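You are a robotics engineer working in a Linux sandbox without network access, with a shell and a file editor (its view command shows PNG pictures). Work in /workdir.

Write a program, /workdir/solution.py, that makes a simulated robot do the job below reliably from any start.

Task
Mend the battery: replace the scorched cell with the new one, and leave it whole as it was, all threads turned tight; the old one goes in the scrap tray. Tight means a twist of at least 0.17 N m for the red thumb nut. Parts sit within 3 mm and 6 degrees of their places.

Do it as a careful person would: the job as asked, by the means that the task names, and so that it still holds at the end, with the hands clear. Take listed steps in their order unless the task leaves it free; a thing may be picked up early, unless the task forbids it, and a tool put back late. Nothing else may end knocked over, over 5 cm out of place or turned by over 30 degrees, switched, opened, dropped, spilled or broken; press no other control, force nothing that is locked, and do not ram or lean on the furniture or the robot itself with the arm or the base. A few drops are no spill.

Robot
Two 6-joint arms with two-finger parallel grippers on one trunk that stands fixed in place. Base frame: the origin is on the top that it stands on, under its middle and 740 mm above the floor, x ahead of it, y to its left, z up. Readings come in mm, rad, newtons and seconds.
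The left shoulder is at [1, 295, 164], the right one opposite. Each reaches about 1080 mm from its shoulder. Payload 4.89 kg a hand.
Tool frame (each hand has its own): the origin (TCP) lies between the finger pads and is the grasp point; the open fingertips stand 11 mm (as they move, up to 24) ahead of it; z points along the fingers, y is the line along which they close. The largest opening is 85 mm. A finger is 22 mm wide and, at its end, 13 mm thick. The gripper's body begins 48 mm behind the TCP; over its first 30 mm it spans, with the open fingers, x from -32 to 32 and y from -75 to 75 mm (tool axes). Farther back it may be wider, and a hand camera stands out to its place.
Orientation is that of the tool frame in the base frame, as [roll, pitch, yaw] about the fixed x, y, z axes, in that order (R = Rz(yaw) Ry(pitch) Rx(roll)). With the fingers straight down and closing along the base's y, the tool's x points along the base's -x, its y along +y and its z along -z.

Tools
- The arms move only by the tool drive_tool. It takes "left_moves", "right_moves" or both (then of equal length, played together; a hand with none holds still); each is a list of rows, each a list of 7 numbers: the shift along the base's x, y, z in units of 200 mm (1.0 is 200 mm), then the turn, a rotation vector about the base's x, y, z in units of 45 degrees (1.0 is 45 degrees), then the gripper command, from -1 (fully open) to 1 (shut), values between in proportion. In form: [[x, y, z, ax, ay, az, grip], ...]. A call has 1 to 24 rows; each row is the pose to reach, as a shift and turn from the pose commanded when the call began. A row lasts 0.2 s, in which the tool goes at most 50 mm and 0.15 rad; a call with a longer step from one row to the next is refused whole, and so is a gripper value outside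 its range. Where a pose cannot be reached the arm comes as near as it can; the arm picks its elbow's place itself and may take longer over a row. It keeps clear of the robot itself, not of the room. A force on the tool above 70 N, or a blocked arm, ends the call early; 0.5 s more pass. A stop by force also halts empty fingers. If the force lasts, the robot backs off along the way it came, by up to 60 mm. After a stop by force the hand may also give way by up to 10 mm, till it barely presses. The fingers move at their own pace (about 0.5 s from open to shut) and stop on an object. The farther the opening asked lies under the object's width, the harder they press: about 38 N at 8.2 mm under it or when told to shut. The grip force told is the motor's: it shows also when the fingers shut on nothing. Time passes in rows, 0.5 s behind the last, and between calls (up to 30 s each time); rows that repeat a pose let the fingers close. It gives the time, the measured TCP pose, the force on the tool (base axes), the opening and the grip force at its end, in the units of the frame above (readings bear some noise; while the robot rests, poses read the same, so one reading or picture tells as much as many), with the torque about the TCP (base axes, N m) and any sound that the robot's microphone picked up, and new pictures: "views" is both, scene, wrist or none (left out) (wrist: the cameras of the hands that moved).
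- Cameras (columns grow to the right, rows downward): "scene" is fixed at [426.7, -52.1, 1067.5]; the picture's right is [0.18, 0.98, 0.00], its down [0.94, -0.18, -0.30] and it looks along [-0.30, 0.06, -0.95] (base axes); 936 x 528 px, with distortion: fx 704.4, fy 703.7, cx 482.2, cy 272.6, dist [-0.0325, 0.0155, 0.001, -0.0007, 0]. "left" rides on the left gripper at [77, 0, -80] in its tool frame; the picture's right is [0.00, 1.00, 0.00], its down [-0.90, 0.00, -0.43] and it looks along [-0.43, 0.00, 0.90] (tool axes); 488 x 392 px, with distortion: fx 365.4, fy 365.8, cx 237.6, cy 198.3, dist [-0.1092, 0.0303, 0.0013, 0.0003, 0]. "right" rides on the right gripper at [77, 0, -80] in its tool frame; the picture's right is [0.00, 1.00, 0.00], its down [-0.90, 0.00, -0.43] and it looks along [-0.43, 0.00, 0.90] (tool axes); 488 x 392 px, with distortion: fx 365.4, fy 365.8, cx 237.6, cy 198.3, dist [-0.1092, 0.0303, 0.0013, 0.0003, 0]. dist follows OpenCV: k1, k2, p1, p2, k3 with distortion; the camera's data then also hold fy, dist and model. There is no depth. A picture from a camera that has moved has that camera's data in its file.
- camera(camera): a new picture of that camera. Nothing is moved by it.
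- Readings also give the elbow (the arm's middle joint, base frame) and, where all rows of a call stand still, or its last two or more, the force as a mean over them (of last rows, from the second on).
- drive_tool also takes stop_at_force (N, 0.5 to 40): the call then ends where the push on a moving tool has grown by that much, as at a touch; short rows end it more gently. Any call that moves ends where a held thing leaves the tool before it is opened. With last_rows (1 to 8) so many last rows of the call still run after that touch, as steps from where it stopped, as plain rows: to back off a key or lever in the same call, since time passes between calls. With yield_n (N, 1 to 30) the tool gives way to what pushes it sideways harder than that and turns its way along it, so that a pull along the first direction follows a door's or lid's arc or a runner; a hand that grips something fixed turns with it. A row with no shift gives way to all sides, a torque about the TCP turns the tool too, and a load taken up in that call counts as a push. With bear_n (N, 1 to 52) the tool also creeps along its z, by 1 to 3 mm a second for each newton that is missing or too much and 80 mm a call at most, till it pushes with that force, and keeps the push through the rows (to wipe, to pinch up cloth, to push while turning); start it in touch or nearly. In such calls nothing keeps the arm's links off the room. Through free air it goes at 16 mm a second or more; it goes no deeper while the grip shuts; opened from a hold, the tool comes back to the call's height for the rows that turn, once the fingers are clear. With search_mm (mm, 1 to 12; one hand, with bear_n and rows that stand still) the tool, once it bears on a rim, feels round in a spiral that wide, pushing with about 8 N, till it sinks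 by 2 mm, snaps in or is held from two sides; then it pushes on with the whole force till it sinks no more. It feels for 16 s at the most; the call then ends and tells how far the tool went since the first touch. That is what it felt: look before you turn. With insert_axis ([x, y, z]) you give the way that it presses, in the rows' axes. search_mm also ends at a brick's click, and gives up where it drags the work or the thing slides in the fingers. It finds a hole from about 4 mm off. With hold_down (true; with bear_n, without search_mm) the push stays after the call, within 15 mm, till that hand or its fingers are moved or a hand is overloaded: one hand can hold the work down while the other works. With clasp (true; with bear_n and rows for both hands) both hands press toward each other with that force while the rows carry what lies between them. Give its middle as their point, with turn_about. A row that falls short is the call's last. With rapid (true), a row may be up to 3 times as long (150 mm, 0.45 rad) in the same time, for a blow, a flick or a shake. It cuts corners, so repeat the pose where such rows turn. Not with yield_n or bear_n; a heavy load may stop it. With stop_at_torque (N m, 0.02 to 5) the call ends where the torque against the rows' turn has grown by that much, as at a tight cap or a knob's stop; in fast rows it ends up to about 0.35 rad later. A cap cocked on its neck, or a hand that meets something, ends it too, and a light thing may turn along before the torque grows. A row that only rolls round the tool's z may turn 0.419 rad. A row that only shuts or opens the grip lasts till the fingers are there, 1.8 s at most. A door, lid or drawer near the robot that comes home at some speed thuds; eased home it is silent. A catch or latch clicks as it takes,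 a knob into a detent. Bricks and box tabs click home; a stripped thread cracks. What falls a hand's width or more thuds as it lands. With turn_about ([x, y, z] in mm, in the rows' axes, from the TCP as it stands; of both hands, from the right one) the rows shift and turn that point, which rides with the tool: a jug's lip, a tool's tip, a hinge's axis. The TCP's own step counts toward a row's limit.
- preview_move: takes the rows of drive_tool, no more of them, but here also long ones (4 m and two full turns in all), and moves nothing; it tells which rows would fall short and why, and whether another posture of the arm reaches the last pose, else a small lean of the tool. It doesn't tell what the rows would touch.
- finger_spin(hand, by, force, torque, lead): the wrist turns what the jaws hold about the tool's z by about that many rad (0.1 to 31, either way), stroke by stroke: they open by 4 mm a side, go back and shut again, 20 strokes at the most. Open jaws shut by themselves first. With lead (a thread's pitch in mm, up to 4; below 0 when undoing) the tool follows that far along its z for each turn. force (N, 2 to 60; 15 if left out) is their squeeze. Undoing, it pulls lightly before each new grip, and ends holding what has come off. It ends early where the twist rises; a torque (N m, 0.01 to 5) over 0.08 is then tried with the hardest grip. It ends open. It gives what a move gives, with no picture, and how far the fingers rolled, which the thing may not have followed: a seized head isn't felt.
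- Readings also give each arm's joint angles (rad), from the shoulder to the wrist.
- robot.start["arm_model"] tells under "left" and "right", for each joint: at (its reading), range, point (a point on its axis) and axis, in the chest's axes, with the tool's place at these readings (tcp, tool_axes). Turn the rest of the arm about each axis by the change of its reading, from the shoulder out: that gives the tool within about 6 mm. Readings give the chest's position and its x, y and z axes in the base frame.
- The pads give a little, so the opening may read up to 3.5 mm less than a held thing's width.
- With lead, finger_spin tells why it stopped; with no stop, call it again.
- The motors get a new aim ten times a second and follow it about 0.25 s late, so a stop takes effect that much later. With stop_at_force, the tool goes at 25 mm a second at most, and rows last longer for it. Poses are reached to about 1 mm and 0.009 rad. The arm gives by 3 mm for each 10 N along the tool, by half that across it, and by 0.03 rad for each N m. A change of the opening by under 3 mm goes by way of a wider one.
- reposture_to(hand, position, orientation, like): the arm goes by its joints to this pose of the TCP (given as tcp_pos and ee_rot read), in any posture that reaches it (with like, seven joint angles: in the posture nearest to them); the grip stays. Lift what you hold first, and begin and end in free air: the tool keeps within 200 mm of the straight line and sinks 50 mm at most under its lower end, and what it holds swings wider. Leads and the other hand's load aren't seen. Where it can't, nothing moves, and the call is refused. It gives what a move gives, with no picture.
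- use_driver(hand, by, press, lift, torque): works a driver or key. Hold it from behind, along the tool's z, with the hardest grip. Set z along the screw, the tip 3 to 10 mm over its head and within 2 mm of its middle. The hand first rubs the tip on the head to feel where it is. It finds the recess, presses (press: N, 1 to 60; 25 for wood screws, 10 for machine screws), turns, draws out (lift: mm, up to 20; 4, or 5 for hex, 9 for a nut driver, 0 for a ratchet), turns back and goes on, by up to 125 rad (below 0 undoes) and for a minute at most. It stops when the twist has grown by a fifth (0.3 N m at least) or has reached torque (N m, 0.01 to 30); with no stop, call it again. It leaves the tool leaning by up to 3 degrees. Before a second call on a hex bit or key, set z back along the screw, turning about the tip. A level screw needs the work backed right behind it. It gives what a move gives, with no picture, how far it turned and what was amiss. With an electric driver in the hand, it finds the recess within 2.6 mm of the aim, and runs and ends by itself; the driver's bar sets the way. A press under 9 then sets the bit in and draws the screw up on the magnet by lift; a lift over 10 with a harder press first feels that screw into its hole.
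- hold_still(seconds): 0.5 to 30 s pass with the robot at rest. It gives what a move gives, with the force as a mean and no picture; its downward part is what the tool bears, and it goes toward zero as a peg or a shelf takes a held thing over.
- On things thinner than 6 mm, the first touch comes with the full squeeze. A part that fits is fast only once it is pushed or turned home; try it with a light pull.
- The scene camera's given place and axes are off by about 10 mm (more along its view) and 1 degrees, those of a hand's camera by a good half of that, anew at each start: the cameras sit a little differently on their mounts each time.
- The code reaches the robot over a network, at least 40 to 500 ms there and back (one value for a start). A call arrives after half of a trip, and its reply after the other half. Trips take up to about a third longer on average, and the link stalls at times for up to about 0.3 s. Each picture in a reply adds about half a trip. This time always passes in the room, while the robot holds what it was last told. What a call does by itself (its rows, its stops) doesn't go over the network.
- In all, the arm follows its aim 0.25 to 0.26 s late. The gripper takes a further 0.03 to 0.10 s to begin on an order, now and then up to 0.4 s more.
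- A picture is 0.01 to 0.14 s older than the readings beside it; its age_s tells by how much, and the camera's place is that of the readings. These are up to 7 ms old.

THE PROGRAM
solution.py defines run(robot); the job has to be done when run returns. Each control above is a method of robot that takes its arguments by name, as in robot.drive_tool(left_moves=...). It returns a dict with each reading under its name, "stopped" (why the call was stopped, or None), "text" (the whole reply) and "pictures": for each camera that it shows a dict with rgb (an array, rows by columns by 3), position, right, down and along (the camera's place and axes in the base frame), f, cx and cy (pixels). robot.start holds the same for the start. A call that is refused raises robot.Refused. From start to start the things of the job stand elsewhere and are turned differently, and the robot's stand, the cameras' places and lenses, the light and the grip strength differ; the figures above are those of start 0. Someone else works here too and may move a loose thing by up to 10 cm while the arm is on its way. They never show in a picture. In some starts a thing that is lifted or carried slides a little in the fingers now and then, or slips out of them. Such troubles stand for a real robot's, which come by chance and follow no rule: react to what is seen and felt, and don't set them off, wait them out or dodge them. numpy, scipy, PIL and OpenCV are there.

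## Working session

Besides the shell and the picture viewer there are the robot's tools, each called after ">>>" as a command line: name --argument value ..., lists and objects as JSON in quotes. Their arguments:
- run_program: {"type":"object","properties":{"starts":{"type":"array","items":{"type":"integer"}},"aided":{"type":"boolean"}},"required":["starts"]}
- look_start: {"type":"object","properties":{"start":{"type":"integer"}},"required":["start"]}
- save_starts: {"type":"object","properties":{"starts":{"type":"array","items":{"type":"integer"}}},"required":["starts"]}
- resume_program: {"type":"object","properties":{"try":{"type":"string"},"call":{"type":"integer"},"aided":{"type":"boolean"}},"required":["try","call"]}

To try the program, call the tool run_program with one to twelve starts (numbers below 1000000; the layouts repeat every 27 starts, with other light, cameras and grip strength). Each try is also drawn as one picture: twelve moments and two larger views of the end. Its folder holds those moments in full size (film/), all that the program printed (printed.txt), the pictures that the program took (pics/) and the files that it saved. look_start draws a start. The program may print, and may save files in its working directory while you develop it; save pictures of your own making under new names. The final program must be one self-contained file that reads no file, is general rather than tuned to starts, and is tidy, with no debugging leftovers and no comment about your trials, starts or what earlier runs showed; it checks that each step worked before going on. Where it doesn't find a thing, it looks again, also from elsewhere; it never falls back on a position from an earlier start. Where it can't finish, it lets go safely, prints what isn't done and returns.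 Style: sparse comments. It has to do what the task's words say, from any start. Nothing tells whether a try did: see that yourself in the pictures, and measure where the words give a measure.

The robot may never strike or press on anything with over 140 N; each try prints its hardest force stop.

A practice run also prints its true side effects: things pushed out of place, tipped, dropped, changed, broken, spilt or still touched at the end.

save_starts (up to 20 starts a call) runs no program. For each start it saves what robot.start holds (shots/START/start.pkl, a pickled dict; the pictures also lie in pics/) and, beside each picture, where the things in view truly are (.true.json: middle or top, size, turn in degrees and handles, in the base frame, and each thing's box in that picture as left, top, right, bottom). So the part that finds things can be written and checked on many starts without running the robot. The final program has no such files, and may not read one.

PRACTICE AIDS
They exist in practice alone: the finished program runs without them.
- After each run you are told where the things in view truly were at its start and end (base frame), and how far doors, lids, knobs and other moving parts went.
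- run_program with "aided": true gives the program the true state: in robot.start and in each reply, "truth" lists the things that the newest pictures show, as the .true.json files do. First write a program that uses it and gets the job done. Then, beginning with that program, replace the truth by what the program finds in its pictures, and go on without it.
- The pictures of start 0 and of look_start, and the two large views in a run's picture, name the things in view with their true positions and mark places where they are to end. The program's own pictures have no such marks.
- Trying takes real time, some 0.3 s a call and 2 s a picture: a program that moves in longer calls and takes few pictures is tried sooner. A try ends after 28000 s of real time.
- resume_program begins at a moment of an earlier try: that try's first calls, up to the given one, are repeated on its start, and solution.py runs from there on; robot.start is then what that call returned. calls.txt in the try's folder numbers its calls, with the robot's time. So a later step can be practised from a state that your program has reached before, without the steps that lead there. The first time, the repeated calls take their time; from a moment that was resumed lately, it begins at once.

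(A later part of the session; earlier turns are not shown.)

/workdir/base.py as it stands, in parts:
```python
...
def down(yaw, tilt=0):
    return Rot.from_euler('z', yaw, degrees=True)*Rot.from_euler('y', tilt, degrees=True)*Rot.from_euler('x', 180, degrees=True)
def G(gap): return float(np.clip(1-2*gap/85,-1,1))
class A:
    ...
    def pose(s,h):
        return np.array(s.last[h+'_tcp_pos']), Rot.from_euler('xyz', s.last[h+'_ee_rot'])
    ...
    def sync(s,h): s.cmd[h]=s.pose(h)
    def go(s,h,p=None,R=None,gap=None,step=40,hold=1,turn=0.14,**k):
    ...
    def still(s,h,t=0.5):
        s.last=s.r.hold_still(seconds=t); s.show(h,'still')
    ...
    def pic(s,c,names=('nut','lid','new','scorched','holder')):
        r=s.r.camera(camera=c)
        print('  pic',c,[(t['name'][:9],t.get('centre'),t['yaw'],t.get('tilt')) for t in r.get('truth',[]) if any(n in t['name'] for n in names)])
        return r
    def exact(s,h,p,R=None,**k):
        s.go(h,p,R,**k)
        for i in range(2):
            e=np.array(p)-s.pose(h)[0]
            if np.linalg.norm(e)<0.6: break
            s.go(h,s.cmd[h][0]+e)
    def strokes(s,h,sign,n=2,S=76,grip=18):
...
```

>>> resume_program --try "runs/008_start0" --call 188 --aided true

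```text
start 0: the program ran to its end; ended at 494 s after 57 calls; force stops 0; side effects: bp lid is still touched; picture: runs/011_start0/film.png
truly, at the start (base frame, mm): green cell middle [154.0, -128.0, 45.0], turned 90.0 degrees; green cell middle [154.0, -104.0, 45.0], turned 90.0 degrees; green cell middle [154.0, -80.0, 45.0], turned 90.0 degrees; green cell middle [154.0, -56.0, 45.0], turned 90.0 degrees; new cell middle [157.0, -239.0, 33.0], turned -81.0 degrees; orange pack lid middle [130.0, -80.0, 91.0], turned 90.0 degrees; red thumb nut middle [130.0, -120.0, 92.0], turned 90.0 degrees; red thumb nut middle [130.0, -40.0, 92.0], turned 90.0 degrees; scorched cell middle [154.0, -32.0, 45.0], turned 90.0 degrees; scrap tray top [28.0, 147.0, 4.0], turned -79.0 degrees
truly, at the end (base frame, mm): green cell middle [155.0, -129.0, 45.0], turned 90.0 degrees; green cell middle [155.0, -104.0, 45.0], turned 89.0 degrees; green cell middle [155.0, -56.0, 45.0], turned 89.0 degrees; new cell middle [157.0, -239.0, 33.0], turned -81.0 degrees; orange pack lid middle [131.0, -79.0, 121.0], turned 90.0 degrees; red thumb nut middle [259.0, -160.0, 8.0], turned 175.0 degrees; red thumb nut middle [261.0, -100.0, 8.0], turned 49.0 degrees; scorched cell middle [155.0, -33.0, 45.0], turned 90.0 degrees; scrap tray top [28.0, 147.0, 4.0], turned -79.0 degrees; cell holder middle [131.0, -80.0, 54.0], turned 90.0 degrees; scrap tray middle [28.0, 147.0, 15.0], turned -79.0 degrees; battery pack leaflet middle [-198.0, -24.0, 133.0], turned 97.0 degrees
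the right tool went since the first touch: [-0.1, -0.8, -0.1]
go [130.  -81.5 144.5] r t 467.9 [129.4 -81.6 142.2] yaw -89.6 z [ 0.015 -0.004] F [-0.5, -0.4, -0.9] T [0.01, 0.02, 0.03] gap 14.0 34.5 | 
go [131.5 -79.6 143.5] r t 468.9 [131.1 -80.2 141.6] yaw -89.6 z [ 0.015 -0.004] F [0.3, 0.0, -1.4] T [-0.04, 0.01, 0.01] gap 14.0 34.0 | 
go [131.9 -79.  145.4] r t 469.9 [131.2 -79.5 142.9] yaw -89.6 z [ 0.015 -0.004] F [1.2, 0.4, -0.7] T [0.01, 0.03, -0.01] gap 14.0 34.5 | 
go [132.2 -79.1 146. ] r t 470.8 [131.3 -79.6 143.7] yaw -89.6 z [ 0.015 -0.004] F [0.5, -0.8, -0.3] T [-0.02, -0.05, -0.03] gap 14.0 33.8 | 
OFF [1.5, 0]
go [132.2 -79.1 113. ] r t 472.3 [131.5 -78.5 138.2] yaw -89.7 z [ 0.015 -0.004] F [0.4, -0.4, -0.1] T [-0.03, -0.01, -0.01] gap 14.0 34.6 | stopped in row 5 (right hand): the force on the tool changed by as much as was asked; the 
go [131.5 -78.5 138.2] r t 478.8 [131.3 -80.8 114.1] yaw -90.2 z [ 0.008 -0.004] F [-0.6, -0.6, 0.7] T [-0.06, 0.0, -0.01] gap 14.0 34.3 | stopped in row 2 (right hand): it sank and bears again, or is held from two sides; the com the right tool went since the first touch: [-0.5, -2.1, -24.0]
go [131.3 -80.8 144.5] r t 481.2 [131.  -81.4 144.5] yaw -90.2 z [ 0.008 -0.004] F [0.2, 0.1, -1.0] T [-0.04, -0.01, -0.02] gap 14.0 34.2 | 
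go [130.  -77.1 143.5] r t 482.2 [129.1 -76.9 142.9] yaw -90.2 z [ 0.008 -0.004] F [0.0, 0.0, -1.5] T [0.0, -0.02, 0.04] gap 14.0 33.9 | 
go [130.9 -77.3 144.1] r t 483.2 [130.7 -77.3 143.2] yaw -90.2 z [ 0.008 -0.004] F [-0.4, -0.1, -1.3] T [-0.01, -0.01, -0.02] gap 14.0 33.4 | 
go [130.2 -77.1 144.4] r t 484.2 [129.8 -77.4 143.9] yaw -90.2 z [ 0.008 -0.004] F [0.4, 0.0, -0.4] T [0.01, 0.01, -0.02] gap 14.0 33.5 | 
OFF [0, 2.5]
go [130.2 -77.1 111.4] r t 485.9 [129.9 -76.9 137.8] yaw -90.2 z [ 0.008 -0.004] F [-0.1, -0.2, 0.7] T [-0.04, 0.0, 0.01] gap 14.0 34.3 | stopped in row 5 (right hand): the force on the tool changed by as much as was asked; the 
go [129.9 -76.9 137.8] r t 491.8 [130.5 -80.  114. ] yaw -89.9 z [ 0.007 -0.004] F [-0.1, 0.1, 1.9] T [-0.1, 0.03, -0.02] gap 14.0 34.0 | stopped in row 2 (right hand): it sank and bears again, or is held from two sides; the com the right tool went since the first touch: [0.7, -3.2, -24.0]
go [130.5 -80.  144.5] r t 494.2 [131.1 -79.3 144.1] yaw -89.9 z [ 0.007 -0.004] F [-0.1, 0.2, -2.0] T [-0.03, 0.01, 0.02] gap 14.0 33.8 | 
  pic right [('orange pa', [131.0, -79.0, 121.0], 90.0, 0), ('cell hold', [131.0, -80.0, 54.0], 90.0, 0)]
```

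```bash
cd /workdir; d=$(ls -d runs/* | tail -1); tail -1 $d/calls.txt; sed 's/T \[[^]]*\]//; s/yaw [^ ]* z \[[^]]*\]//; s/^go \[[^]]*\] r//; s/the force on the tool.*//' $d/printed.txt > v/p.txt; grep -A3 -E 'OFF' v/p.txt | grep -v '^--' | cut -c1-330|head -26; grep pic v/p.txt
```

```text
245 494.3 s camera
OFF [1, 0]
 t 378.3 [155.8 -27.9  81.4]  F [0.0, 0.2, 0.5]  gap 17.9 31.4 | stopped in row 13 (right hand): 
 t 387.7 [153.7 -30.5  80.9]  F [0.9, 1.4, 0.5]  gap 17.9 31.0 | stopped in row 2 (right hand): it sank and bears again, or is held from two sides; the com the right tool went since the first touch: [-2.0, -2.8, -0.4]
TEX', 'stopped in row 2 (right hand): it sank and bears again, or is held from two sides; the commanded pose is now the measured one']
OFF [0, 2]
 t 392.1 [155.4 -26.1  96.6]  F [-0.4, -0.2, 0.7]  gap 17.9 30.8 | stopped in row 4 (right hand): 
 t 401.9 [154.9 -29.8  80.4]  F [0.0, 0.6, 0.0]  gap 17.9 31.2 | stopped in row 2 (right hand): it sank and bears again, or is held from two sides; the com the right tool went since the first touch: [-0.7, -3.5, -16.1]
TEX', 'stopped in row 2 (right hand): it sank and bears again, or is held from two sides; the commanded pose is now the measured one']
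OFF [-2, 2.5]
 t 408.4 [154.3 -26.6  96.6]  F [-0.5, 0.3, 0.2]  gap 17.9 31.6 | stopped in row 5 (right hand): 
 t 417.3 [154.1 -29.8  80.3]  F [-0.4, -0.5, -0.3]  gap 17.9 31.1 | stopped in row 2 (right hand): it sank and bears again, or is held from two sides; the com the right tool went since the first touch: [-0.2, -3.2, -16.1]
TEX', 'stopped in row 2 (right hand): it sank and bears again, or is held from two sides; the commanded pose is now the measured one']
OFF [0, 0]
 t 446.7 [129.4 -80.7 137.5]  F [-1.2, 0.2, -0.4]  gap 14.0 34.5 | stopped in row 5 (right hand): 
 t 465.5 [130.  -81.5 114. ]  F [-0.9, -0.6, 5.8]  gap 14.0 34.3 |  the right tool went since the first touch: [-0.1, -0.8, -0.1]
 t 467.9 [129.4 -81.6 142.2]  F [-0.5, -0.4, -0.9]  gap 14.0 34.5 | 
OFF [1.5, 0]
 t 472.3 [131.5 -78.5 138.2]  F [0.4, -0.4, -0.1]  gap 14.0 34.6 | stopped in row 5 (right hand): 
 t 478.8 [131.3 -80.8 114.1]  F [-0.6, -0.6, 0.7]  gap 14.0 34.3 | stopped in row 2 (right hand): it sank and bears again, or is held from two sides; the com the right tool went since the first touch: [-0.5, -2.1, -24.0]
 t 481.2 [131.  -81.4 144.5]  F [0.2, 0.1, -1.0]  gap 14.0 34.2 | 
OFF [0, 2.5]
 t 485.9 [129.9 -76.9 137.8]  F [-0.1, -0.2, 0.7]  gap 14.0 34.3 | stopped in row 5 (right hand): 
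 t 491.8 [130.5 -80.  114. ]  F [-0.1, 0.1, 1.9]  gap 14.0 34.0 | stopped in row 2 (right hand): it sank and bears again, or is held from two sides; the com the right tool went since the first touch: [0.7, -3.2, -24.0]
 t 494.2 [131.1 -79.3 144.1]  F [-0.1, 0.2, -2.0]  gap 14.0 33.8 | 
  pic right [('scorched ', [153.0, -33.0, 45.0], 90.0, 0), ('cell hold', [129.0, -80.0, 54.0], 90.0, 0)]
  pic right [('orange pa', [129.0, -79.0, 126.0], 91.0, 1), ('cell hold', [129.0, -80.0, 54.0], 90.0, 0)]
  pic right [('orange pa', [131.0, -79.0, 121.0], 90.0, 0), ('cell hold', [131.0, -80.0, 54.0], 90.0, 0)]
```

```bash
cd /workdir
cat base.py > solution.py; cat >> solution.py <<'E'
def run(robot):
    a=A(robot);h='right'; a.g[h]=G(5); a.cmd[h]=(a.cmd[h][0],down(-90))
    a.go(h,a.cmd[h][0]-[0,0,35],step=2,stop_at_force=3)
    if a.pose(h)[0][2]>120: a.go(h,bear_n=8,search_mm=5)
    a.go(h,gap=30,hold=0)
    a.go(h,a.cmd[h][0]*[1,1,0]+[0,0,150])
    a.go(h,[259,-160,150],down(-52),gap=36)
    a.exact(h,[259,-160,26]); a.go(h,gap=16,hold=0)
    a.go(h,[259,-160,150]); a.go(h,[130,-120,140]); r=a.pic(h,('nut','holder'))
    t={t['name']:t for t in r['truth']}
    n=min([t for t in r['truth'] if 'nut' in t['name']],key=lambda t:-t['centre'][2])
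    d=np.array(n['centre'])-a.pose(h)[0]; c=np.array(t['cell holder']['centre'])*[1,1,0]+[0,-40,98]-d
    for off in ([2,0],[0,1],[-1,-2.5],[0,0]):
        a.exact(h,c+[*off,15])
        print('OFF',off)
        a.go(h,a.cmd[h][0]-[0,0,19],step=2,stop_at_force=3)
        if a.pose(h)[0][2]>c[2]+3: a.go(h,bear_n=8,search_mm=5)
        if off!=[0,0]: a.go(h,a.cmd[h][0]*[1,1,0]+[0,0,c[2]+15],step=4,stop_at_force=4)
    a.go(h,gap=32,hold=0); a.pic(h,('nut','holder'))
    print('SCREW')
    z0=a.cmd[h][0][2]
    for i in range(11):
        a.strokes(h,-1,grip=21)
        if i%3==0: a.pic(h,('nut',))
    a.pic(h,('nut',))
    print('LAST')
    for i in range(10):
        a.go(h,gap=21.5,hold=0)
        st=a.go(h,a.cmd[h][0]-[0,0,.21],down(-128),turn=0.15,hold=3,stop_at_torque=0.08)
        if st: break
        a.go(h,gap=32,hold=0); a.go(h,R=down(-52),turn=0.4)
    a.sync(h); a.still(h); a.pic(h,('nut',))
    a.go(h,gap=32,hold=0); a.go(h,R=down(-52),turn=0.4); a.go(h,gap=0,hold=0); a.still(h); 
    print('RAMP')
    for k in range(1,20):
        a.go(h,R=down(-52-3*k),hold=4)
        if abs(a.last[h+'_wrist_torque'][2])>0.4: break
    a.pic(h,('nut',))
E
```

```text
(no output)
```

>>> resume_program --try "runs/011_start0" --call 245 --aided true

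```text
start 0: the program ran to its end; ended at 691 s after 101 calls; force stops 0; side effects: bp nut0 is still touched; picture: runs/012_start0/film.png
truly, at the start (base frame, mm): green cell middle [154.0, -128.0, 45.0], turned 90.0 degrees; green cell middle [154.0, -104.0, 45.0], turned 90.0 degrees; green cell middle [154.0, -80.0, 45.0], turned 90.0 degrees; green cell middle [154.0, -56.0, 45.0], turned 90.0 degrees; new cell middle [157.0, -239.0, 33.0], turned -81.0 degrees; orange pack lid middle [130.0, -80.0, 91.0], turned 90.0 degrees; red thumb nut middle [130.0, -120.0, 92.0], turned 90.0 degrees; red thumb nut middle [130.0, -40.0, 92.0], turned 90.0 degrees; scorched cell middle [154.0, -32.0, 45.0], turned 90.0 degrees; scrap tray top [28.0, 147.0, 4.0], turned -79.0 degrees
truly, at the end (base frame, mm): green cell middle [153.0, -129.0, 45.0], turned 90.0 degrees; green cell middle [153.0, -105.0, 45.0], turned 89.0 degrees; green cell middle [154.0, -81.0, 45.0], turned 88.0 degrees; green cell middle [154.0, -57.0, 45.0], turned 87.0 degrees; new cell middle [157.0, -239.0, 33.0], turned -81.0 degrees; green cell middle [105.0, -128.0, 45.0], turned 89.0 degrees; orange pack lid middle [129.0, -81.0, 91.0], turned 89.0 degrees; red thumb nut middle [129.0, -120.0, 92.0], turned 129.0 degrees; red thumb nut middle [261.0, -100.0, 8.0], turned 49.0 degrees; scorched cell middle [154.0, -33.0, 45.0], turned 87.0 degrees; scrap tray top [28.0, 147.0, 4.0], turned -79.0 degrees; cell holder middle [130.0, -80.0, 54.0], turned 89.0 degrees; scrap tray middle [28.0, 147.0, 15.0], turned -79.0 degrees; battery pack leaflet middle [-198.0, -24.0, 133.0], turned 97.0 degrees
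.9] yaw -60.6 z [-0.001 -0.001] F [1.3, -0.4, 0.0] T [0.0, -0.02, 0.06] gap 23.8 37.1 | 
go [ 129.  -118.9  109. ] r t 666.6 [ 129.1 -118.7  108.9] yaw -63.5 z [-0.001 -0.001] F [0.7, -0.7, -0.5] T [-0.05, -0.02, 0.09] gap 23.8 38.0 | 
go [ 129.  -118.9  109. ] r t 668.2 [ 129.1 -118.7  108.9] yaw -66.5 z [-0.001 -0.001] F [0.7, 1.2, -1.0] T [-0.11, 0.06, 0.05] gap 23.8 38.0 | 
go [ 129.  -118.9  109. ] r t 669.8 [ 128.8 -119.2  108.9] yaw -69.5 z [-0.001 -0.001] F [-1.4, 1.8, 0.4] T [0.01, -0.07, 0.08] gap 23.8 38.1 | 
go [ 129.  -118.9  109. ] r t 671.3 [ 128.9 -119.2  108.9] yaw -72.5 z [-0.002  0.001] F [0.5, 0.5, -0.8] T [-0.07, 0.03, 0.1] gap 23.8 37.4 | 
go [ 129.  -118.9  109. ] r t 672.9 [ 128.9 -119.2  108.9] yaw -75.4 z [-0.002  0.002] F [-0.2, 0.3, 0.5] T [0.09, -0.02, 0.09] gap 23.8 37.6 | 
go [ 129.  -118.9  109. ] r t 674.5 [ 129.  -119.1  108.9] yaw -78.5 z [-0.002  0.002] F [0.6, 0.5, 0.2] T [-0.02, 0.0, 0.15] gap 23.8 37.8 | 
go [ 129.  -118.9  109. ] r t 676.1 [ 128.9 -118.9  108.9] yaw -81.4 z [0.001 0.002] F [3.6, 0.0, -0.4] T [-0.02, -0.04, 0.13] gap 23.8 37.9 | 
go [ 129.  -118.9  109. ] r t 677.7 [ 129.1 -118.9  108.8] yaw -84.5 z [-0.001  0.002] F [0.1, 1.2, -0.3] T [0.0, 0.05, 0.23] gap 23.8 37.9 | 
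go [ 129.  -118.9  109. ] r t 679.3 [ 129.1 -118.8  108.8] yaw -87.3 z [0.001 0.002] F [-0.2, 0.0, -0.3] T [-0.05, 0.0, 0.17] gap 23.8 37.6 | 
go [ 129.  -118.9  109. ] r t 680.9 [ 129.2 -118.7  108.8] yaw -90.4 z [0.002 0.002] F [0.5, -0.3, 0.2] T [-0.01, -0.01, 0.21] gap 24.2 38.1 | 
go [ 129.  -118.9  109. ] r t 682.4 [ 129.3 -118.6  108.8] yaw -93.3 z [0.002 0.002] F [1.5, 0.2, -0.3] T [-0.03, -0.05, 0.2] gap 24.2 37.8 | 
go [ 129.  -118.9  109. ] r t 684.0 [ 129.4 -118.5  108.8] yaw -96.2 z [0.002 0.003] F [0.7, 4.2, -0.2] T [-0.08, 0.03, 0.3] gap 24.2 37.8 | 
go [ 129.  -118.9  109. ] r t 685.6 [ 129.5 -118.9  108.8] yaw -99.3 z [0.002 0.005] F [1.4, 2.5, 0.4] T [0.11, 0.0, 0.27] gap 24.2 37.6 | 
go [ 129.  -118.9  109. ] r t 687.2 [ 129.3 -118.7  109. ] yaw -102.4 z [ 0.005 -0.001] F [4.8, -0.6, -0.3] T [-0.06, -0.03, 0.29] gap 25.0 37.7 | 
go [ 129.  -118.9  109. ] r t 688.8 [ 129.4 -118.4  109. ] yaw -105.4 z [0.004 0.001] F [4.6, -1.7, 0.7] T [-0.02, -0.02, 0.26] gap 25.0 37.7 | 
go [ 129.  -118.9  109. ] r t 690.4 [ 129.4 -118.4  109.1] yaw -108.4 z [0.005 0.004] F [3.4, 2.9, -0.4] T [0.08, -0.11, 0.2] gap 25.0 37.9 | 
  pic right [('red thumb', [129.0, -120.0, 92.0], 129.0, 0), ('red thumb', [261.0, -100.0, 8.0], 49.0, 0)]
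```

```bash
cd /workdir; d=$(ls -d runs/* | tail -1); tail -1 $d/calls.txt; sed 's/ z \[[^]]*\]//; s/^go \[[^]]*\] r//; s/the force on the tool.*//; s/stopped in row//' $d/printed.txt > v/p.txt; grep -A2 -E 'OFF' v/p.txt | grep -v '^--' | cut -c1-260|head -12; grep pic v/p.txt | head; grep -A40 LAST v/p.txt | grep -v 'gap 3[12]' | cut -c1-200 | head -30
```

```text
346 690.4 s camera
OFF [2, 0]
 t 512.5 [ 130.5 -120.6  126.1] yaw -51.9 F [0.3, 0.4, 0.4] T [0.05, 0.02, -0.03] gap 24.4 32.9 |  4 (right hand): 
 t 516.8 [ 129.5 -120.1  114.7] yaw -51.8 F [0.2, 0.2, -0.8] T [-0.06, -0.01, 0.02] gap 24.4 33.5 |  2 (right hand): it sank and bears again, or is held from two sides; the com the right tool went since the first touch: [-1.1, 0.3, -11.0]
OFF [0, 1]
 t 522.3 [ 129.1 -119.7  115. ] yaw -51.8 F [1.3, 1.3, -2.3] T [0.01, 0.03, -0.01] gap 24.1 32.9 |  10 (right hand): 
 t 523.3 [ 129.2 -119.8  115. ] yaw -51.8 F [2.1, -0.2, -1.0] T [0.01, 0.0, 0.0] gap 24.1 33.4 |  2 (right hand): 
OFF [-1, -2.5]
 t 526.7 [ 128.7 -121.2  125.8] yaw -51.8 F [0.4, -0.3, 1.1] T [-0.04, -0.03, 0.0] gap 24.1 32.9 |  4 (right hand): 
 t 530.7 [ 130.  -121.5  114.9] yaw -51.8 F [0.6, 0.8, 0.1] T [-0.03, 0.03, -0.01] gap 24.1 32.9 |  2 (right hand): it sank and bears again, or is held from two sides; the com the right tool went since the first touch: [1.4, -0.4, -10.9]
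OFF [0, 0]
 t 535.1 [ 129.3 -119.9  125.1] yaw -51.8 F [0.4, -0.8, -0.6] T [-0.02, 0.05, 0.02] gap 24.1 33.7 |  5 (right hand): 
 t 541.8 [ 129.3 -119.4  114.9] yaw -51.9 F [0.2, -1.2, 0.1] T [0.03, 0.0, 0.04] gap 24.1 33.0 |  2 (right hand): it sank and bears again, or is held from two sides; the com the right tool went since the first touch: [-0.2, 1.1, -0.1]
  pic right [('red thumb', [130.0, -118.0, 122.0], 175.0, 1), ('red thumb', [261.0, -100.0, 8.0], 49.0, 0), ('cell hold', [129.0, -79.0, 54.0], 90.0, 0)]
  pic right [('red thumb', [129.0, -119.0, 98.0], 174.0, 0), ('red thumb', [261.0, -100.0, 8.0], 49.0, 0), ('cell hold', [129.0, -79.0, 54.0], 90.0, 0)]
  pic right [('red thumb', [129.0, -119.0, 98.0], 22.0, 0), ('red thumb', [261.0, -100.0, 8.0], 49.0, 0)]
  pic right [('red thumb', [129.0, -120.0, 96.0], -75.0, 0), ('red thumb', [261.0, -100.0, 8.0], 49.0, 0)]
  pic right [('red thumb', [129.0, -120.0, 95.0], -173.0, 0), ('red thumb', [261.0, -100.0, 8.0], 49.0, 0)]
  pic right [('red thumb', [129.0, -120.0, 94.0], 91.0, 0), ('red thumb', [261.0, -100.0, 8.0], 49.0, 0)]
  pic right [('red thumb', [129.0, -120.0, 93.0], -61.0, 0), ('red thumb', [261.0, -100.0, 8.0], 49.0, 0)]
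  pic right [('red thumb', [129.0, -120.0, 92.0], 172.0, 0), ('red thumb', [261.0, -100.0, 8.0], 49.0, 0)]
  pic right [('red thumb', [129.0, -120.0, 92.0], 129.0, 0), ('red thumb', [261.0, -100.0, 8.0], 49.0, 0)]
LAST
 t 612.7 [ 129.2 -119.1  110.8] yaw -51.7 F [-0.9, -4.6, 1.1] T [-0.03, -0.03, -0.01] gap 24.5 10.5 | 
 t 615.7 [ 129.7 -119.2  110.5] yaw -128.1 F [0.3, -0.2, 2.7] T [-0.01, -0.01, 0.0] gap 24.5 10.9 | 
 t 619.2 [ 129.4 -119.3  110.5] yaw -51.8 F [0.5, 0.4, 0.4] T [-0.02, 0.02, 0.0] gap 24.8 10.3 | 
 t 622.2 [ 129.3 -119.2  110.3] yaw -127.9 F [3.3, 0.0, -0.4] T [0.01, -0.03, 0.05] gap 24.8 10.6 | 
 t 625.8 [ 129.2 -119.2  110. ] yaw -51.8 F [0.0, -0.1, 0.6] T [0.01, 0.0, -0.03] gap 24.5 9.8 | 
 t 628.7 [ 129.6 -119.3  109.9] yaw -127.9 F [0.0, -0.7, 0.4] T [0.0, 0.02, 0.0] gap 24.5 9.8 | 
 t 632.3 [ 129.3 -119.3  109.6] yaw -52.0 F [0.2, 0.3, 0.5] T [-0.04, 0.01, -0.02] gap 25.0 11.0 | 
 t 635.3 [ 129.4 -120.   109.3] yaw -127.8 F [-0.4, -0.3, -0.4] T [0.01, 0.01, 0.01] gap 25.0 10.9 | 
 t 638.9 [ 129.1 -119.7  109.8] yaw -51.8 F [-1.2, -1.7, 1.1] T [-0.08, 0.05, -0.01] gap 24.0 9.3 | 
 t 641.8 [ 129.6 -119.7  109.6] yaw -128.2 F [2.3, 0.5, -0.3] T [-0.02, 0.0, -0.02] gap 24.0 9.7 | 
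 t 645.2 [ 129.2 -119.4  109.3] yaw -51.9 F [-0.2, -0.9, -0.4] T [0.01, 0.04, 0.0] gap 25.0 9.3 | 
 t 648.9 [ 129.9 -119.2  109.2] yaw -128.0 F [0.4, -0.2, -0.6] T [-0.02, -0.02, -0.03] gap 25.0 9.6 | 
 t 653.2 [ 128.5 -119.2  109.2] yaw -51.8 F [0.4, -0.4, 1.3] T [0.0, 0.01, 0.0] gap 24.5 9.3 | 
 t 654.8 [ 129.  -118.9  109. ] yaw -82.8 F [-0.9, 0.1, 0.9] T [0.02, 0.05, -0.05] gap 23.8 8.5 |  5 (right hand): the torque grew by the amount asked; the commanded pose is 
still r t 655.9 [ 129.  -118.9  109. ] yaw -82.7 F [-0.6, 1.0, -0.7] T [0.02, -0.02, -0.03] gap 23.8 8.9 | 
  pic right [('red thumb', [129.0, -120.0, 92.0], 172.0, 0), ('red thumb', [261.0, -100.0, 8.0], 49.0, 0)]
 t 659.2 [ 129.1 -118.8  108.9] yaw -51.9 F [0.5, -0.8, 0.4] T [-0.05, 0.02, 0.0] gap 23.8 38.0 | 
still r t 660.2 [ 129.1 -118.8  108.9] yaw -51.9 F [0.8, 0.1, -0.8] T [0.0, 0.06, 0.01] gap 23.8 37.9 | 
RAMP
 t 661.8 [ 129.  -118.8  108.9] yaw -54.5 F [-0.1, 0.2, 0.0] T [-0.01, -0.06, 0.04] gap 23.8 37.7 | 
 t 663.4 [ 129.1 -118.7  108.9] yaw -57.9 F [0.4, 0.3, -0.3] T [-0.02, 0.03, 0.09] gap 23.8 38.1 | 
 t 665.0 [ 129.1 -118.7  108.9] yaw -60.6 F [1.3, -0.4, 0.0] T [0.0, -0.02, 0.06] gap 23.8 37.1 | 
 t 666.6 [ 129.1 -118.7  108.9] yaw -63.5 F [0.7, -0.7, -0.5] T [-0.05, -0.02, 0.09] gap 23.8 38.0 | 
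 t 668.2 [ 129.1 -118.7  108.9] yaw -66.5 F [0.7, 1.2, -1.0] T [-0.11, 0.06, 0.05] gap 23.8 38.0 | 
 t 669.8 [ 128.8 -119.2  108.9] yaw -69.5 F [-1.4, 1.8, 0.4] T [0.01, -0.07, 0.08] gap 23.8 38.1 | 
 t 671.3 [ 128.9 -119.2  108.9] yaw -72.5 F [0.5, 0.5, -0.8] T [-0.07, 0.03, 0.1] gap 23.8 37.4 | 
```

```bash
cd /workdir
mkdir -p src; cat > src/a_motion.py <<'E'
"""Replace the scorched cell of the battery pack, with the right arm and its hand camera."""
import itertools

import cv2
import numpy as np
from scipy.optimize import least_squares
from scipy.spatial.transform import Rotation as Rot

UP = np.array([0.0, 0.0, 1.0])
FLIP = Rot.from_euler("x", 180, degrees=True)
MAX_CALLS = 1500


class Trouble(Exception):
    """A step went wrong in a way that a new look and a new attempt may mend."""


class Lost(Trouble):
    """The held thing has left the fingers."""


class GiveUp(Exception):
    """The job cannot be finished."""


def unit(v):
    return np.asarray(v, float) / max(np.linalg.norm(v), 1e-9)


def heading(deg):
    return np.array([np.cos(np.radians(deg)), np.sin(np.radians(deg)), 0.0])


def about_z(deg):
    return Rot.from_euler("z", deg, degrees=True)


def swing(a, b):
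    """The shortest rotation that takes direction a to direction b."""
    axis = np.cross(a, b)
    return Rot.from_rotvec(unit(axis) * np.arctan2(np.linalg.norm(axis), np.dot(a, b)))


class Pose:
    def __init__(self, p, r=None):
        self.p = np.array(p, float)
        self.r = Rot.identity() if r is None else r

    def __mul__(self, other):
        return Pose(self.p + self.r.apply(other.p), self.r * other.r)

    def inv(self):
        return Pose(-self.r.inv().apply(self.p), self.r.inv())

    def to_world(self, points):
        return np.asarray(points, float) @ self.r.as_matrix().T + self.p

    def to_local(self, points):
        return (np.asarray(points, float) - self.p) @ self.r.as_matrix()

    def axis(self, i):
        return self.r.as_matrix()[:, i]

    def shifted(self, d):
        return Pose(self.p + d, self.r)

    def at_height(self, z):
        return Pose([self.p[0], self.p[1], z], self.r)

    @property
    def yaw(self):
        x = self.axis(0)
        return np.degrees(np.arctan2(x[1], x[0]))

    @property
    def tilt(self):
        return np.degrees(np.arccos(np.clip(self.axis(2)[2], -1, 1)))


def hand_down(yaw, lean=0.0, toward=0.0):
    """Fingers down, the camera on the side `yaw`, the wrist leaning to the side `toward`."""
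    return Rot.from_rotvec(heading(toward + 90) * np.radians(lean)) * about_z(yaw) * FLIP


def lean_and_yaw(r):
    """The yaw is given on the branch that the wrist's last joint can follow."""
    lean = swing(UP, -r.apply(UP))
    yaw = Pose(UP, lean.inv() * r).yaw
    return np.append(lean.as_rotvec(), np.radians((yaw + 300) % 360 - 300))


def between(a, b, f):
    v = (1 - f) * lean_and_yaw(a.r) + f * lean_and_yaw(b.r)
    return Pose((1 - f) * a.p + f * b.p, Rot.from_rotvec(v[:3]) * Rot.from_rotvec(UP * v[3]) * FLIP)


def tip_reach(gap):
    """How far the fingertips stand ahead of the TCP at this opening."""
    return float(np.interp(gap, [0, 17, 33, 50, 70, 85], [24.0, 24.4, 23.3, 21.0, 16.5, 11.0]))


class Arm:
    def __init__(self, robot, hand):
        self.robot, self.hand = robot, hand
        self.reply = robot.start
        self.aim = self.pose
        self.gap_aim = 85.0
        self.holding = False
        self.calls = 0
        self.base = np.array(robot.start["arm_model"][hand]["point"][0]) * [1, 1, 0]

    def read(self, name):
        return np.array(self.reply[f"{self.hand}_{name}"], float)

    @property
    def pose(self):
        return Pose(self.read("tcp_pos"), Rot.from_euler("xyz", self.read("ee_rot")))

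    @property
    def gap(self):
        return float(self.read("finger_gap"))

    def call(self, name, **args):
        self.calls += 1
        if self.calls > MAX_CALLS:
            raise GiveUp("too many attempts")
        reply = getattr(self.robot, name)(**args)
        if f"{self.hand}_tcp_pos" in reply:
            self.reply = reply
        return reply

    def row(self, pose, gap):
        turn = (pose.r * self.aim.r.inv()).as_rotvec() / (np.pi / 4)
        grip = float(np.clip(1 - gap / 42.5, -1, 1))
        return [*map(float, (pose.p - self.aim.p) / 200), *map(float, turn), grip]

    def play(self, steps, **options):
        """Run (pose, gap) rows. Tells whether a stop that was asked for ended them."""
        rows = [self.row(pose, gap) for pose, gap in steps]
        reply = self.call("drive_tool", **{f"{self.hand}_moves": rows}, **options)
        self.aim, self.gap_aim = steps[-1]
        stopped = reply["stopped"]
        if stopped or "bear_n" in options or "out of reach" in reply["text"]:
            self.aim = self.pose
        if self.holding and self.gap < self.gap_aim + 2.0:
            self.holding = False
            raise Lost("the fingers are empty")
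        if stopped and not options:
            raise Trouble(stopped)
        return bool(stopped)

    def move(self, goal, gap=None, step=40.0, **options):
        start, gap = self.aim, self.gap_aim if gap is None else gap
        turn = lean_and_yaw(goal.r) - lean_and_yaw(start.r)
        angle = np.linalg.norm(turn[:3]) + abs(turn[3])
        n = int(max(np.linalg.norm(goal.p - start.p) / step, angle / 0.14)) + 1
        shares = [0.4 / n, *(np.arange(1, n) / n), 1 - 0.4 / n, 1.0] if n > 1 else [1.0]
        steps = [(between(start, goal, f), gap) for f in shares]
        for i in range(0, len(steps), 20):
            if self.play(steps[i:i + 20], **options):
                return True
        if np.linalg.norm(self.pose.p - goal.p) > 8:
            raise Trouble("a pose was not reached")
        return False

    def settle(self, goal):
        """Take out the small error with which a pose is reached."""
        for _ in range(3):
            miss = goal.p - self.pose.p
            if np.linalg.norm(miss) < 0.6:
                break
            self.move(Pose(self.aim.p + miss, goal.r))

    def feel(self, shift, force=3.0, step=4.0):
        """Go by `shift`, or until something is touched; tells whether it was."""
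        return self.move(self.aim.shifted(shift), step=step, stop_at_force=force)

    def set_gap(self, gap):
        self.play([(self.aim, gap)])

    def can_reach(self, *poses):
        path, last = [], self.aim
        for pose in poses:
            path += [between(last, pose, f) for f in (1 / 3, 2 / 3, 1)]
            last = pose
        rows = [self.row(pose, self.gap_aim) for pose in path]
        try:
            reply = self.call("preview_move", **{f"{self.hand}_moves": rows})
        except self.robot.Refused:
            return False
        return "fall short" not in reply["text"]


def swing_aside(arm):
    """Turn the idle left arm outward about its base, high over the table."""
    start = arm.pose
    offset = (start.p - arm.base) * [1, 1, 0]
    sweep = 76 - np.degrees(np.arctan2(offset[1], offset[0]))
    radius = np.linalg.norm(offset)
    steps = []
    for f in np.linspace(0, 1, 37)[1:]:
        p = arm.base + about_z(sweep * f).apply(unit(offset)) * (radius + (560 - radius) * f)
        p[2] = start.p[2] + (420 - start.p[2]) * min(1, 3 * f)
        steps.append((Pose(p, about_z(sweep * f) * start.r), 85.0))
    arm.play(steps[:18])
    arm.play(steps[18:])
E
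cat src/a_motion.py > solution.py; cat >> solution.py <<'E'
import pickle
MAX_CALLS=90
def run(robot):
    T={t['name']:t for t in robot.start['truth']}
    swing_aside(Arm(robot,'left'))
    a=Arm(robot,'right'); out=[]
    def snap(tag,cam='right'):
        r=a.call('camera',camera=cam); p=dict(r['pictures'][cam])
        for t in r.get('truth',[]): T[t['name']]=t
        p.update(tag=tag,cam=cam,gap=a.gap,truth=r.get('truth'),tcp=a.read('tcp_pos'),rot=a.read('ee_rot')); out.append(p)
    def view(tag,p,r):
        P=Pose(p,r)
        if a.can_reach(P): a.move(P); snap(tag)
        else: print('no reach',tag,p)
    try:
        a.move(Pose([420,-250,330],hand_down(-120)))
        snap('scene','scene')
        print([k for k in a.reply.keys()][:30])
        view('s1',[260,-150,330],hand_down(0))
        view('s2',[260,150,330],hand_down(0))
        c=np.array(T['orange pack lid']['centre'])*[1,1,0]
        view('c1',c+[5,0,240],hand_down(0))
        view('c2',c+[70,0,140],hand_down(0,25,0))
        view('c3',c+[5,0,165],hand_down(0))
        view('c4',c+[0,0,175],hand_down(-90))
        view('c5',c+[0,0,175],hand_down(-150))
        view('c6',c+[0,0,175],hand_down(-240))
        a.move(Pose(c+[60,0,200],hand_down(-120)))
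        if 'new cell' in T:
            n=np.array(T['new cell']['centre'])*[1,1,0]
            view('n1',n+[0,0,150],hand_down(-90))
            view('n2',n+[0,0,150],hand_down(0))
        a.move(Pose(c+[60,0,200],hand_down(-20)))
        n=np.array(T['scrap tray'].get('top') or T['scrap tray']['centre'])*[1,1,0]
        view('t1',n+[60,0,200],hand_down(0))
    finally:
        pickle.dump((out,T),open('data.pkl','wb'))
E
```

```text
(no output)
```

>>> run_program --starts '[4,18,23,7]' --aided true

```text
start 4: the program ran to its end; ended at 48 s after 39 calls; force stops 0; side effects: sc tube2 was pushed out of place; picture: runs/013_start4/film.png
truly, at the start (base frame, mm): green cell middle [104.0, -178.0, 45.0], turned 90.0 degrees; green cell middle [104.0, -154.0, 45.0], turned 90.0 degrees; green cell middle [104.0, -130.0, 45.0], turned 90.0 degrees; green cell middle [104.0, -106.0, 45.0], turned 90.0 degrees; new cell middle [153.0, -193.0, 39.0], turned 57.0 degrees; orange pack lid middle [80.0, -130.0, 91.0], turned 90.0 degrees; red thumb nut middle [80.0, -170.0, 92.0], turned 90.0 degrees; red thumb nut middle [80.0, -90.0, 92.0], turned 90.0 degrees; scorched cell middle [104.0, -82.0, 45.0], turned 90.0 degrees; scrap tray top [14.0, 138.0, 4.0], turned 92.0 degrees
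truly, at the end (base frame, mm): green cell middle [104.0, -178.0, 45.0], turned 90.0 degrees; green cell middle [104.0, -154.0, 45.0], turned 90.0 degrees; green cell middle [104.0, -130.0, 45.0], turned 90.0 degrees; green cell middle [104.0, -106.0, 45.0], turned 90.0 degrees; new cell middle [153.0, -193.0, 39.0], turned 57.0 degrees; orange pack lid middle [80.0, -130.0, 91.0], turned 90.0 degrees; red thumb nut middle [80.0, -170.0, 92.0], turned 90.0 degrees; red thumb nut middle [80.0, -90.0, 92.0], turned 90.0 degrees; scorched cell middle [104.0, -82.0, 45.0], turned 90.0 degrees; scrap tray top [14.0, 138.0, 4.0], turned 92.0 degrees; scrap tray middle [14.0, 138.0, 15.0], turned 92.0 degrees; cell holder middle [80.0, -130.0, 54.0], turned 90.0 degrees; green sample tube middle [194.0, 430.0, 42.0], turned 104.0 degrees; blue filament reel middle [-300.0, 320.0, 31.0], turned 70.0 degrees
['stopped', 'text', 'time_s', 'left_tcp_pos', 'left_ee_rot', 'left_contact_force', 'left_wrist_torque', 'left_finger_gap', 'left_grip_force', 'left_joint angles', 'left_elbow', 'right_tcp_pos', 'right_ee_rot', 'right_contact_force', 'right_wrist_torque', 'right_finger_gap', 'right_grip_force', 'right_joint angles', 'right_elbow', "right joints allow a turn about the tool's z of", 'chest position', 'chest axes', 'hardest press of base, trunk or arm so far', 'truth', 'pictures']

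start 18: the program ran to its end; ended at 47 s after 39 calls; force stops 0; side effects: none; picture: runs/013_start18/film.png
truly, at the start (base frame, mm): green cell middle [154.0, -28.0, 45.0], turned 90.0 degrees; green cell middle [154.0, -4.0, 45.0], turned 90.0 degrees; green cell middle [154.0, 20.0, 45.0], turned 90.0 degrees; green cell middle [154.0, 44.0, 45.0], turned 90.0 degrees; new cell middle [175.0, 153.0, 9.0], turned 2.0 degrees; orange pack lid middle [130.0, 20.0, 91.0], turned 90.0 degrees; red thumb nut middle [130.0, -20.0, 92.0], turned 90.0 degrees; red thumb nut middle [130.0, 60.0, 92.0], turned 90.0 degrees; scorched cell middle [154.0, 68.0, 45.0], turned 90.0 degrees; scrap tray top [73.0, 221.0, 4.0], turned 87.0 degrees; green sample tube middle [245.0, 563.0, 42.0], turned 90.0 degrees; purple sample tube middle [245.0, 619.0, 42.0], turned 90.0 degrees; red sample tube middle [245.0, 675.0, 42.0], turned 90.0 degrees; cell holder middle [130.0, 20.0, 54.0], turned 90.0 degrees
truly, at the end (base frame, mm): green cell middle [154.0, -28.0, 45.0], turned 90.0 degrees; green cell middle [154.0, -4.0, 45.0], turned 90.0 degrees; green cell middle [154.0, 20.0, 45.0], turned 90.0 degrees; green cell middle [154.0, 44.0, 45.0], turned 90.0 degrees; new cell middle [175.0, 153.0, 9.0], turned 2.0 degrees; green cell middle [106.0, 68.0, 45.0], turned 90.0 degrees; orange pack lid middle [130.0, 20.0, 91.0], turned 90.0 degrees; red thumb nut middle [130.0, -20.0, 92.0], turned 90.0 degrees; red thumb nut middle [130.0, 60.0, 92.0], turned 90.0 degrees; scorched cell middle [154.0, 68.0, 45.0], turned 90.0 degrees; scrap tray top [73.0, 221.0, 4.0], turned 87.0 degrees; scrap tray middle [73.0, 221.0, 15.0], turned 87.0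 degrees; cell holder middle [130.0, 20.0, 54.0], turned 90.0 degrees; battery pack leaflet middle [-173.0, 60.0, 133.0], turned 93.0 degrees; green sample tube middle [245.0, 563.0, 42.0], turned 90.0 degrees; yellow sample tube middle [245.0, 787.0, 42.0], turned 90.0 degrees
['stopped', 'text', 'time_s', 'left_tcp_pos', 'left_ee_rot', 'left_contact_force', 'left_wrist_torque', 'left_finger_gap', 'left_grip_force', 'left_joint angles', 'left_elbow', 'right_tcp_pos', 'right_ee_rot', 'right_contact_force', 'right_wrist_torque', 'right_finger_gap', 'right_grip_force', 'right_joint angles', 'right_elbow', "right joints allow a turn about the tool's z of", 'chest position', 'chest axes', 'truth', 'pictures']

start 23: the program ran to its end; ended at 56 s after 39 calls; force stops 0; side effects: sc tube2 was pushed out of place; picture: runs/013_start23/film.png
truly, at the start (base frame, mm): green cell middle [104.0, -178.0, 45.0], turned 90.0 degrees; green cell middle [104.0, -154.0, 45.0], turned 90.0 degrees; green cell middle [104.0, -130.0, 45.0], turned 90.0 degrees; green cell middle [104.0, -106.0, 45.0], turned 90.0 degrees; new cell middle [224.0, 31.0, 33.0], turned -26.0 degrees; green cell middle [56.0, -106.0, 45.0], turned 90.0 degrees; green cell middle [56.0, -82.0, 45.0], turned 90.0 degrees; orange pack lid middle [80.0, -130.0, 91.0], turned 90.0 degrees; red thumb nut middle [80.0, -170.0, 92.0], turned 90.0 degrees; red thumb nut middle [80.0, -90.0, 92.0], turned 90.0 degrees; scorched cell middle [104.0, -82.0, 45.0], turned 90.0 degrees; scrap tray top [66.0, 147.0, 4.0], turned 102.0 degrees
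truly, at the end (base frame, mm): green cell middle [104.0, -178.0, 45.0], turned 90.0 degrees; green cell middle [104.0, -154.0, 45.0], turned 90.0 degrees; green cell middle [104.0, -130.0, 45.0], turned 90.0 degrees; green cell middle [104.0, -106.0, 45.0], turned 90.0 degrees; new cell middle [224.0, 31.0, 33.0], turned -26.0 degrees; green cell middle [56.0, -106.0, 45.0], turned 90.0 degrees; green cell middle [56.0, -82.0, 45.0], turned 90.0 degrees; orange pack lid middle [80.0, -130.0, 91.0], turned 90.0 degrees; red thumb nut middle [80.0, -170.0, 92.0], turned 90.0 degrees; red thumb nut middle [80.0, -90.0, 92.0], turned 90.0 degrees; scorched cell middle [104.0, -82.0, 45.0], turned 90.0 degrees; scrap tray top [66.0, 147.0, 4.0], turned 102.0 degrees; scrap tray middle [66.0, 147.0, 15.0], turned 102.0 degrees; green sample tube middle [194.0, 430.0, 42.0], turned 105.0 degrees; cell holder middle [80.0, -130.0, 54.0], turned 90.0 degrees; purple sample tube middle [196.0, 472.0, 43.0], turned 90.0 degrees
['stopped', 'text', 'time_s', 'left_tcp_pos', 'left_ee_rot', 'left_contact_force', 'left_wrist_torque', 'left_finger_gap', 'left_grip_force', 'left_joint angles', 'left_elbow', 'right_tcp_pos', 'right_ee_rot', 'right_contact_force', 'right_wrist_torque', 'right_finger_gap', 'right_grip_force', 'right_joint angles', 'right_elbow', "right joints allow a turn about the tool's z of", 'chest position', 'chest axes', 'hardest press of base, trunk or arm so far', 'truth', 'pictures']

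start 7: the program ran to its end; ended at 60 s after 39 calls; force stops 0; side effects: none; picture: runs/013_start7/film.png
truly, at the start (base frame, mm): green cell middle [154.0, -128.0, 45.0], turned 90.0 degrees; green cell middle [154.0, -104.0, 45.0], turned 90.0 degrees; green cell middle [154.0, -80.0, 45.0], turned 90.0 degrees; green cell middle [154.0, -56.0, 45.0], turned 90.0 degrees; new cell middle [238.0, -108.0, 9.0], turned 86.0 degrees; green cell middle [106.0, -56.0, 45.0], turned 90.0 degrees; green cell middle [106.0, -32.0, 45.0], turned 90.0 degrees; orange pack lid middle [130.0, -80.0, 91.0], turned 90.0 degrees; red thumb nut middle [130.0, -120.0, 92.0], turned 90.0 degrees; red thumb nut middle [130.0, -40.0, 92.0], turned 90.0 degrees; scorched cell middle [154.0, -32.0, 45.0], turned 90.0 degrees; scrap tray top [106.0, 175.0, 4.0], turned 118.0 degrees
truly, at the end (base frame, mm): green cell middle [154.0, -128.0, 45.0], turned 90.0 degrees; green cell middle [154.0, -104.0, 45.0], turned 90.0 degrees; green cell middle [154.0, -80.0, 45.0], turned 90.0 degrees; green cell middle [154.0, -56.0, 45.0], turned 90.0 degrees; new cell middle [238.0, -108.0, 9.0], turned 86.0 degrees; green cell middle [106.0, -56.0, 45.0], turned 90.0 degrees; green cell middle [106.0, -32.0, 45.0], turned 90.0 degrees; orange pack lid middle [130.0, -80.0, 91.0], turned 90.0 degrees; red thumb nut middle [130.0, -120.0, 92.0], turned 90.0 degrees; red thumb nut middle [130.0, -40.0, 92.0], turned 90.0 degrees; scorched cell middle [154.0, -32.0, 45.0], turned 90.0 degrees; scrap tray top [106.0, 175.0, 4.0], turned 118.0 degrees; scrap tray middle [106.0, 175.0, 15.0], turned 118.0 degrees; cell holder middle [130.0, -80.0, 54.0], turned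 90.0 degrees; green sample tube middle [245.0, 463.0, 42.0], turned 90.0 degrees; purple sample tube middle [245.0, 519.0, 42.0], turned 90.0 degrees
['stopped', 'text', 'time_s', 'left_tcp_pos', 'left_ee_rot', 'left_contact_force', 'left_wrist_torque', 'left_finger_gap', 'left_grip_force', 'left_joint angles', 'left_elbow', 'right_tcp_pos', 'right_ee_rot', 'right_contact_force', 'right_wrist_torque', 'right_finger_gap', 'right_grip_force', 'right_joint angles', 'right_elbow', "right joints allow a turn about the tool's z of", 'chest position', 'chest axes', 'truth', 'pictures']
```

```bash
cd /workdir; ls -d runs/* | tail -4; for d in $(ls -d runs/* | tail -4); do tail -n 5 $d/printed.txt | cut -c1-200; done
```

```text
runs/013_start18
runs/013_start23
runs/013_start4
runs/013_start7
['stopped', 'text', 'time_s', 'left_tcp_pos', 'left_ee_rot', 'left_contact_force', 'left_wrist_torque', 'left_finger_gap', 'left_grip_force', 'left_joint angles', 'left_elbow', 'right_tcp_pos', 'right
['stopped', 'text', 'time_s', 'left_tcp_pos', 'left_ee_rot', 'left_contact_force', 'left_wrist_torque', 'left_finger_gap', 'left_grip_force', 'left_joint angles', 'left_elbow', 'right_tcp_pos', 'right
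['stopped', 'text', 'time_s', 'left_tcp_pos', 'left_ee_rot', 'left_contact_force', 'left_wrist_torque', 'left_finger_gap', 'left_grip_force', 'left_joint angles', 'left_elbow', 'right_tcp_pos', 'right
['stopped', 'text', 'time_s', 'left_tcp_pos', 'left_ee_rot', 'left_contact_force', 'left_wrist_torque', 'left_finger_gap', 'left_grip_force', 'left_joint angles', 'left_elbow', 'right_tcp_pos', 'right
```

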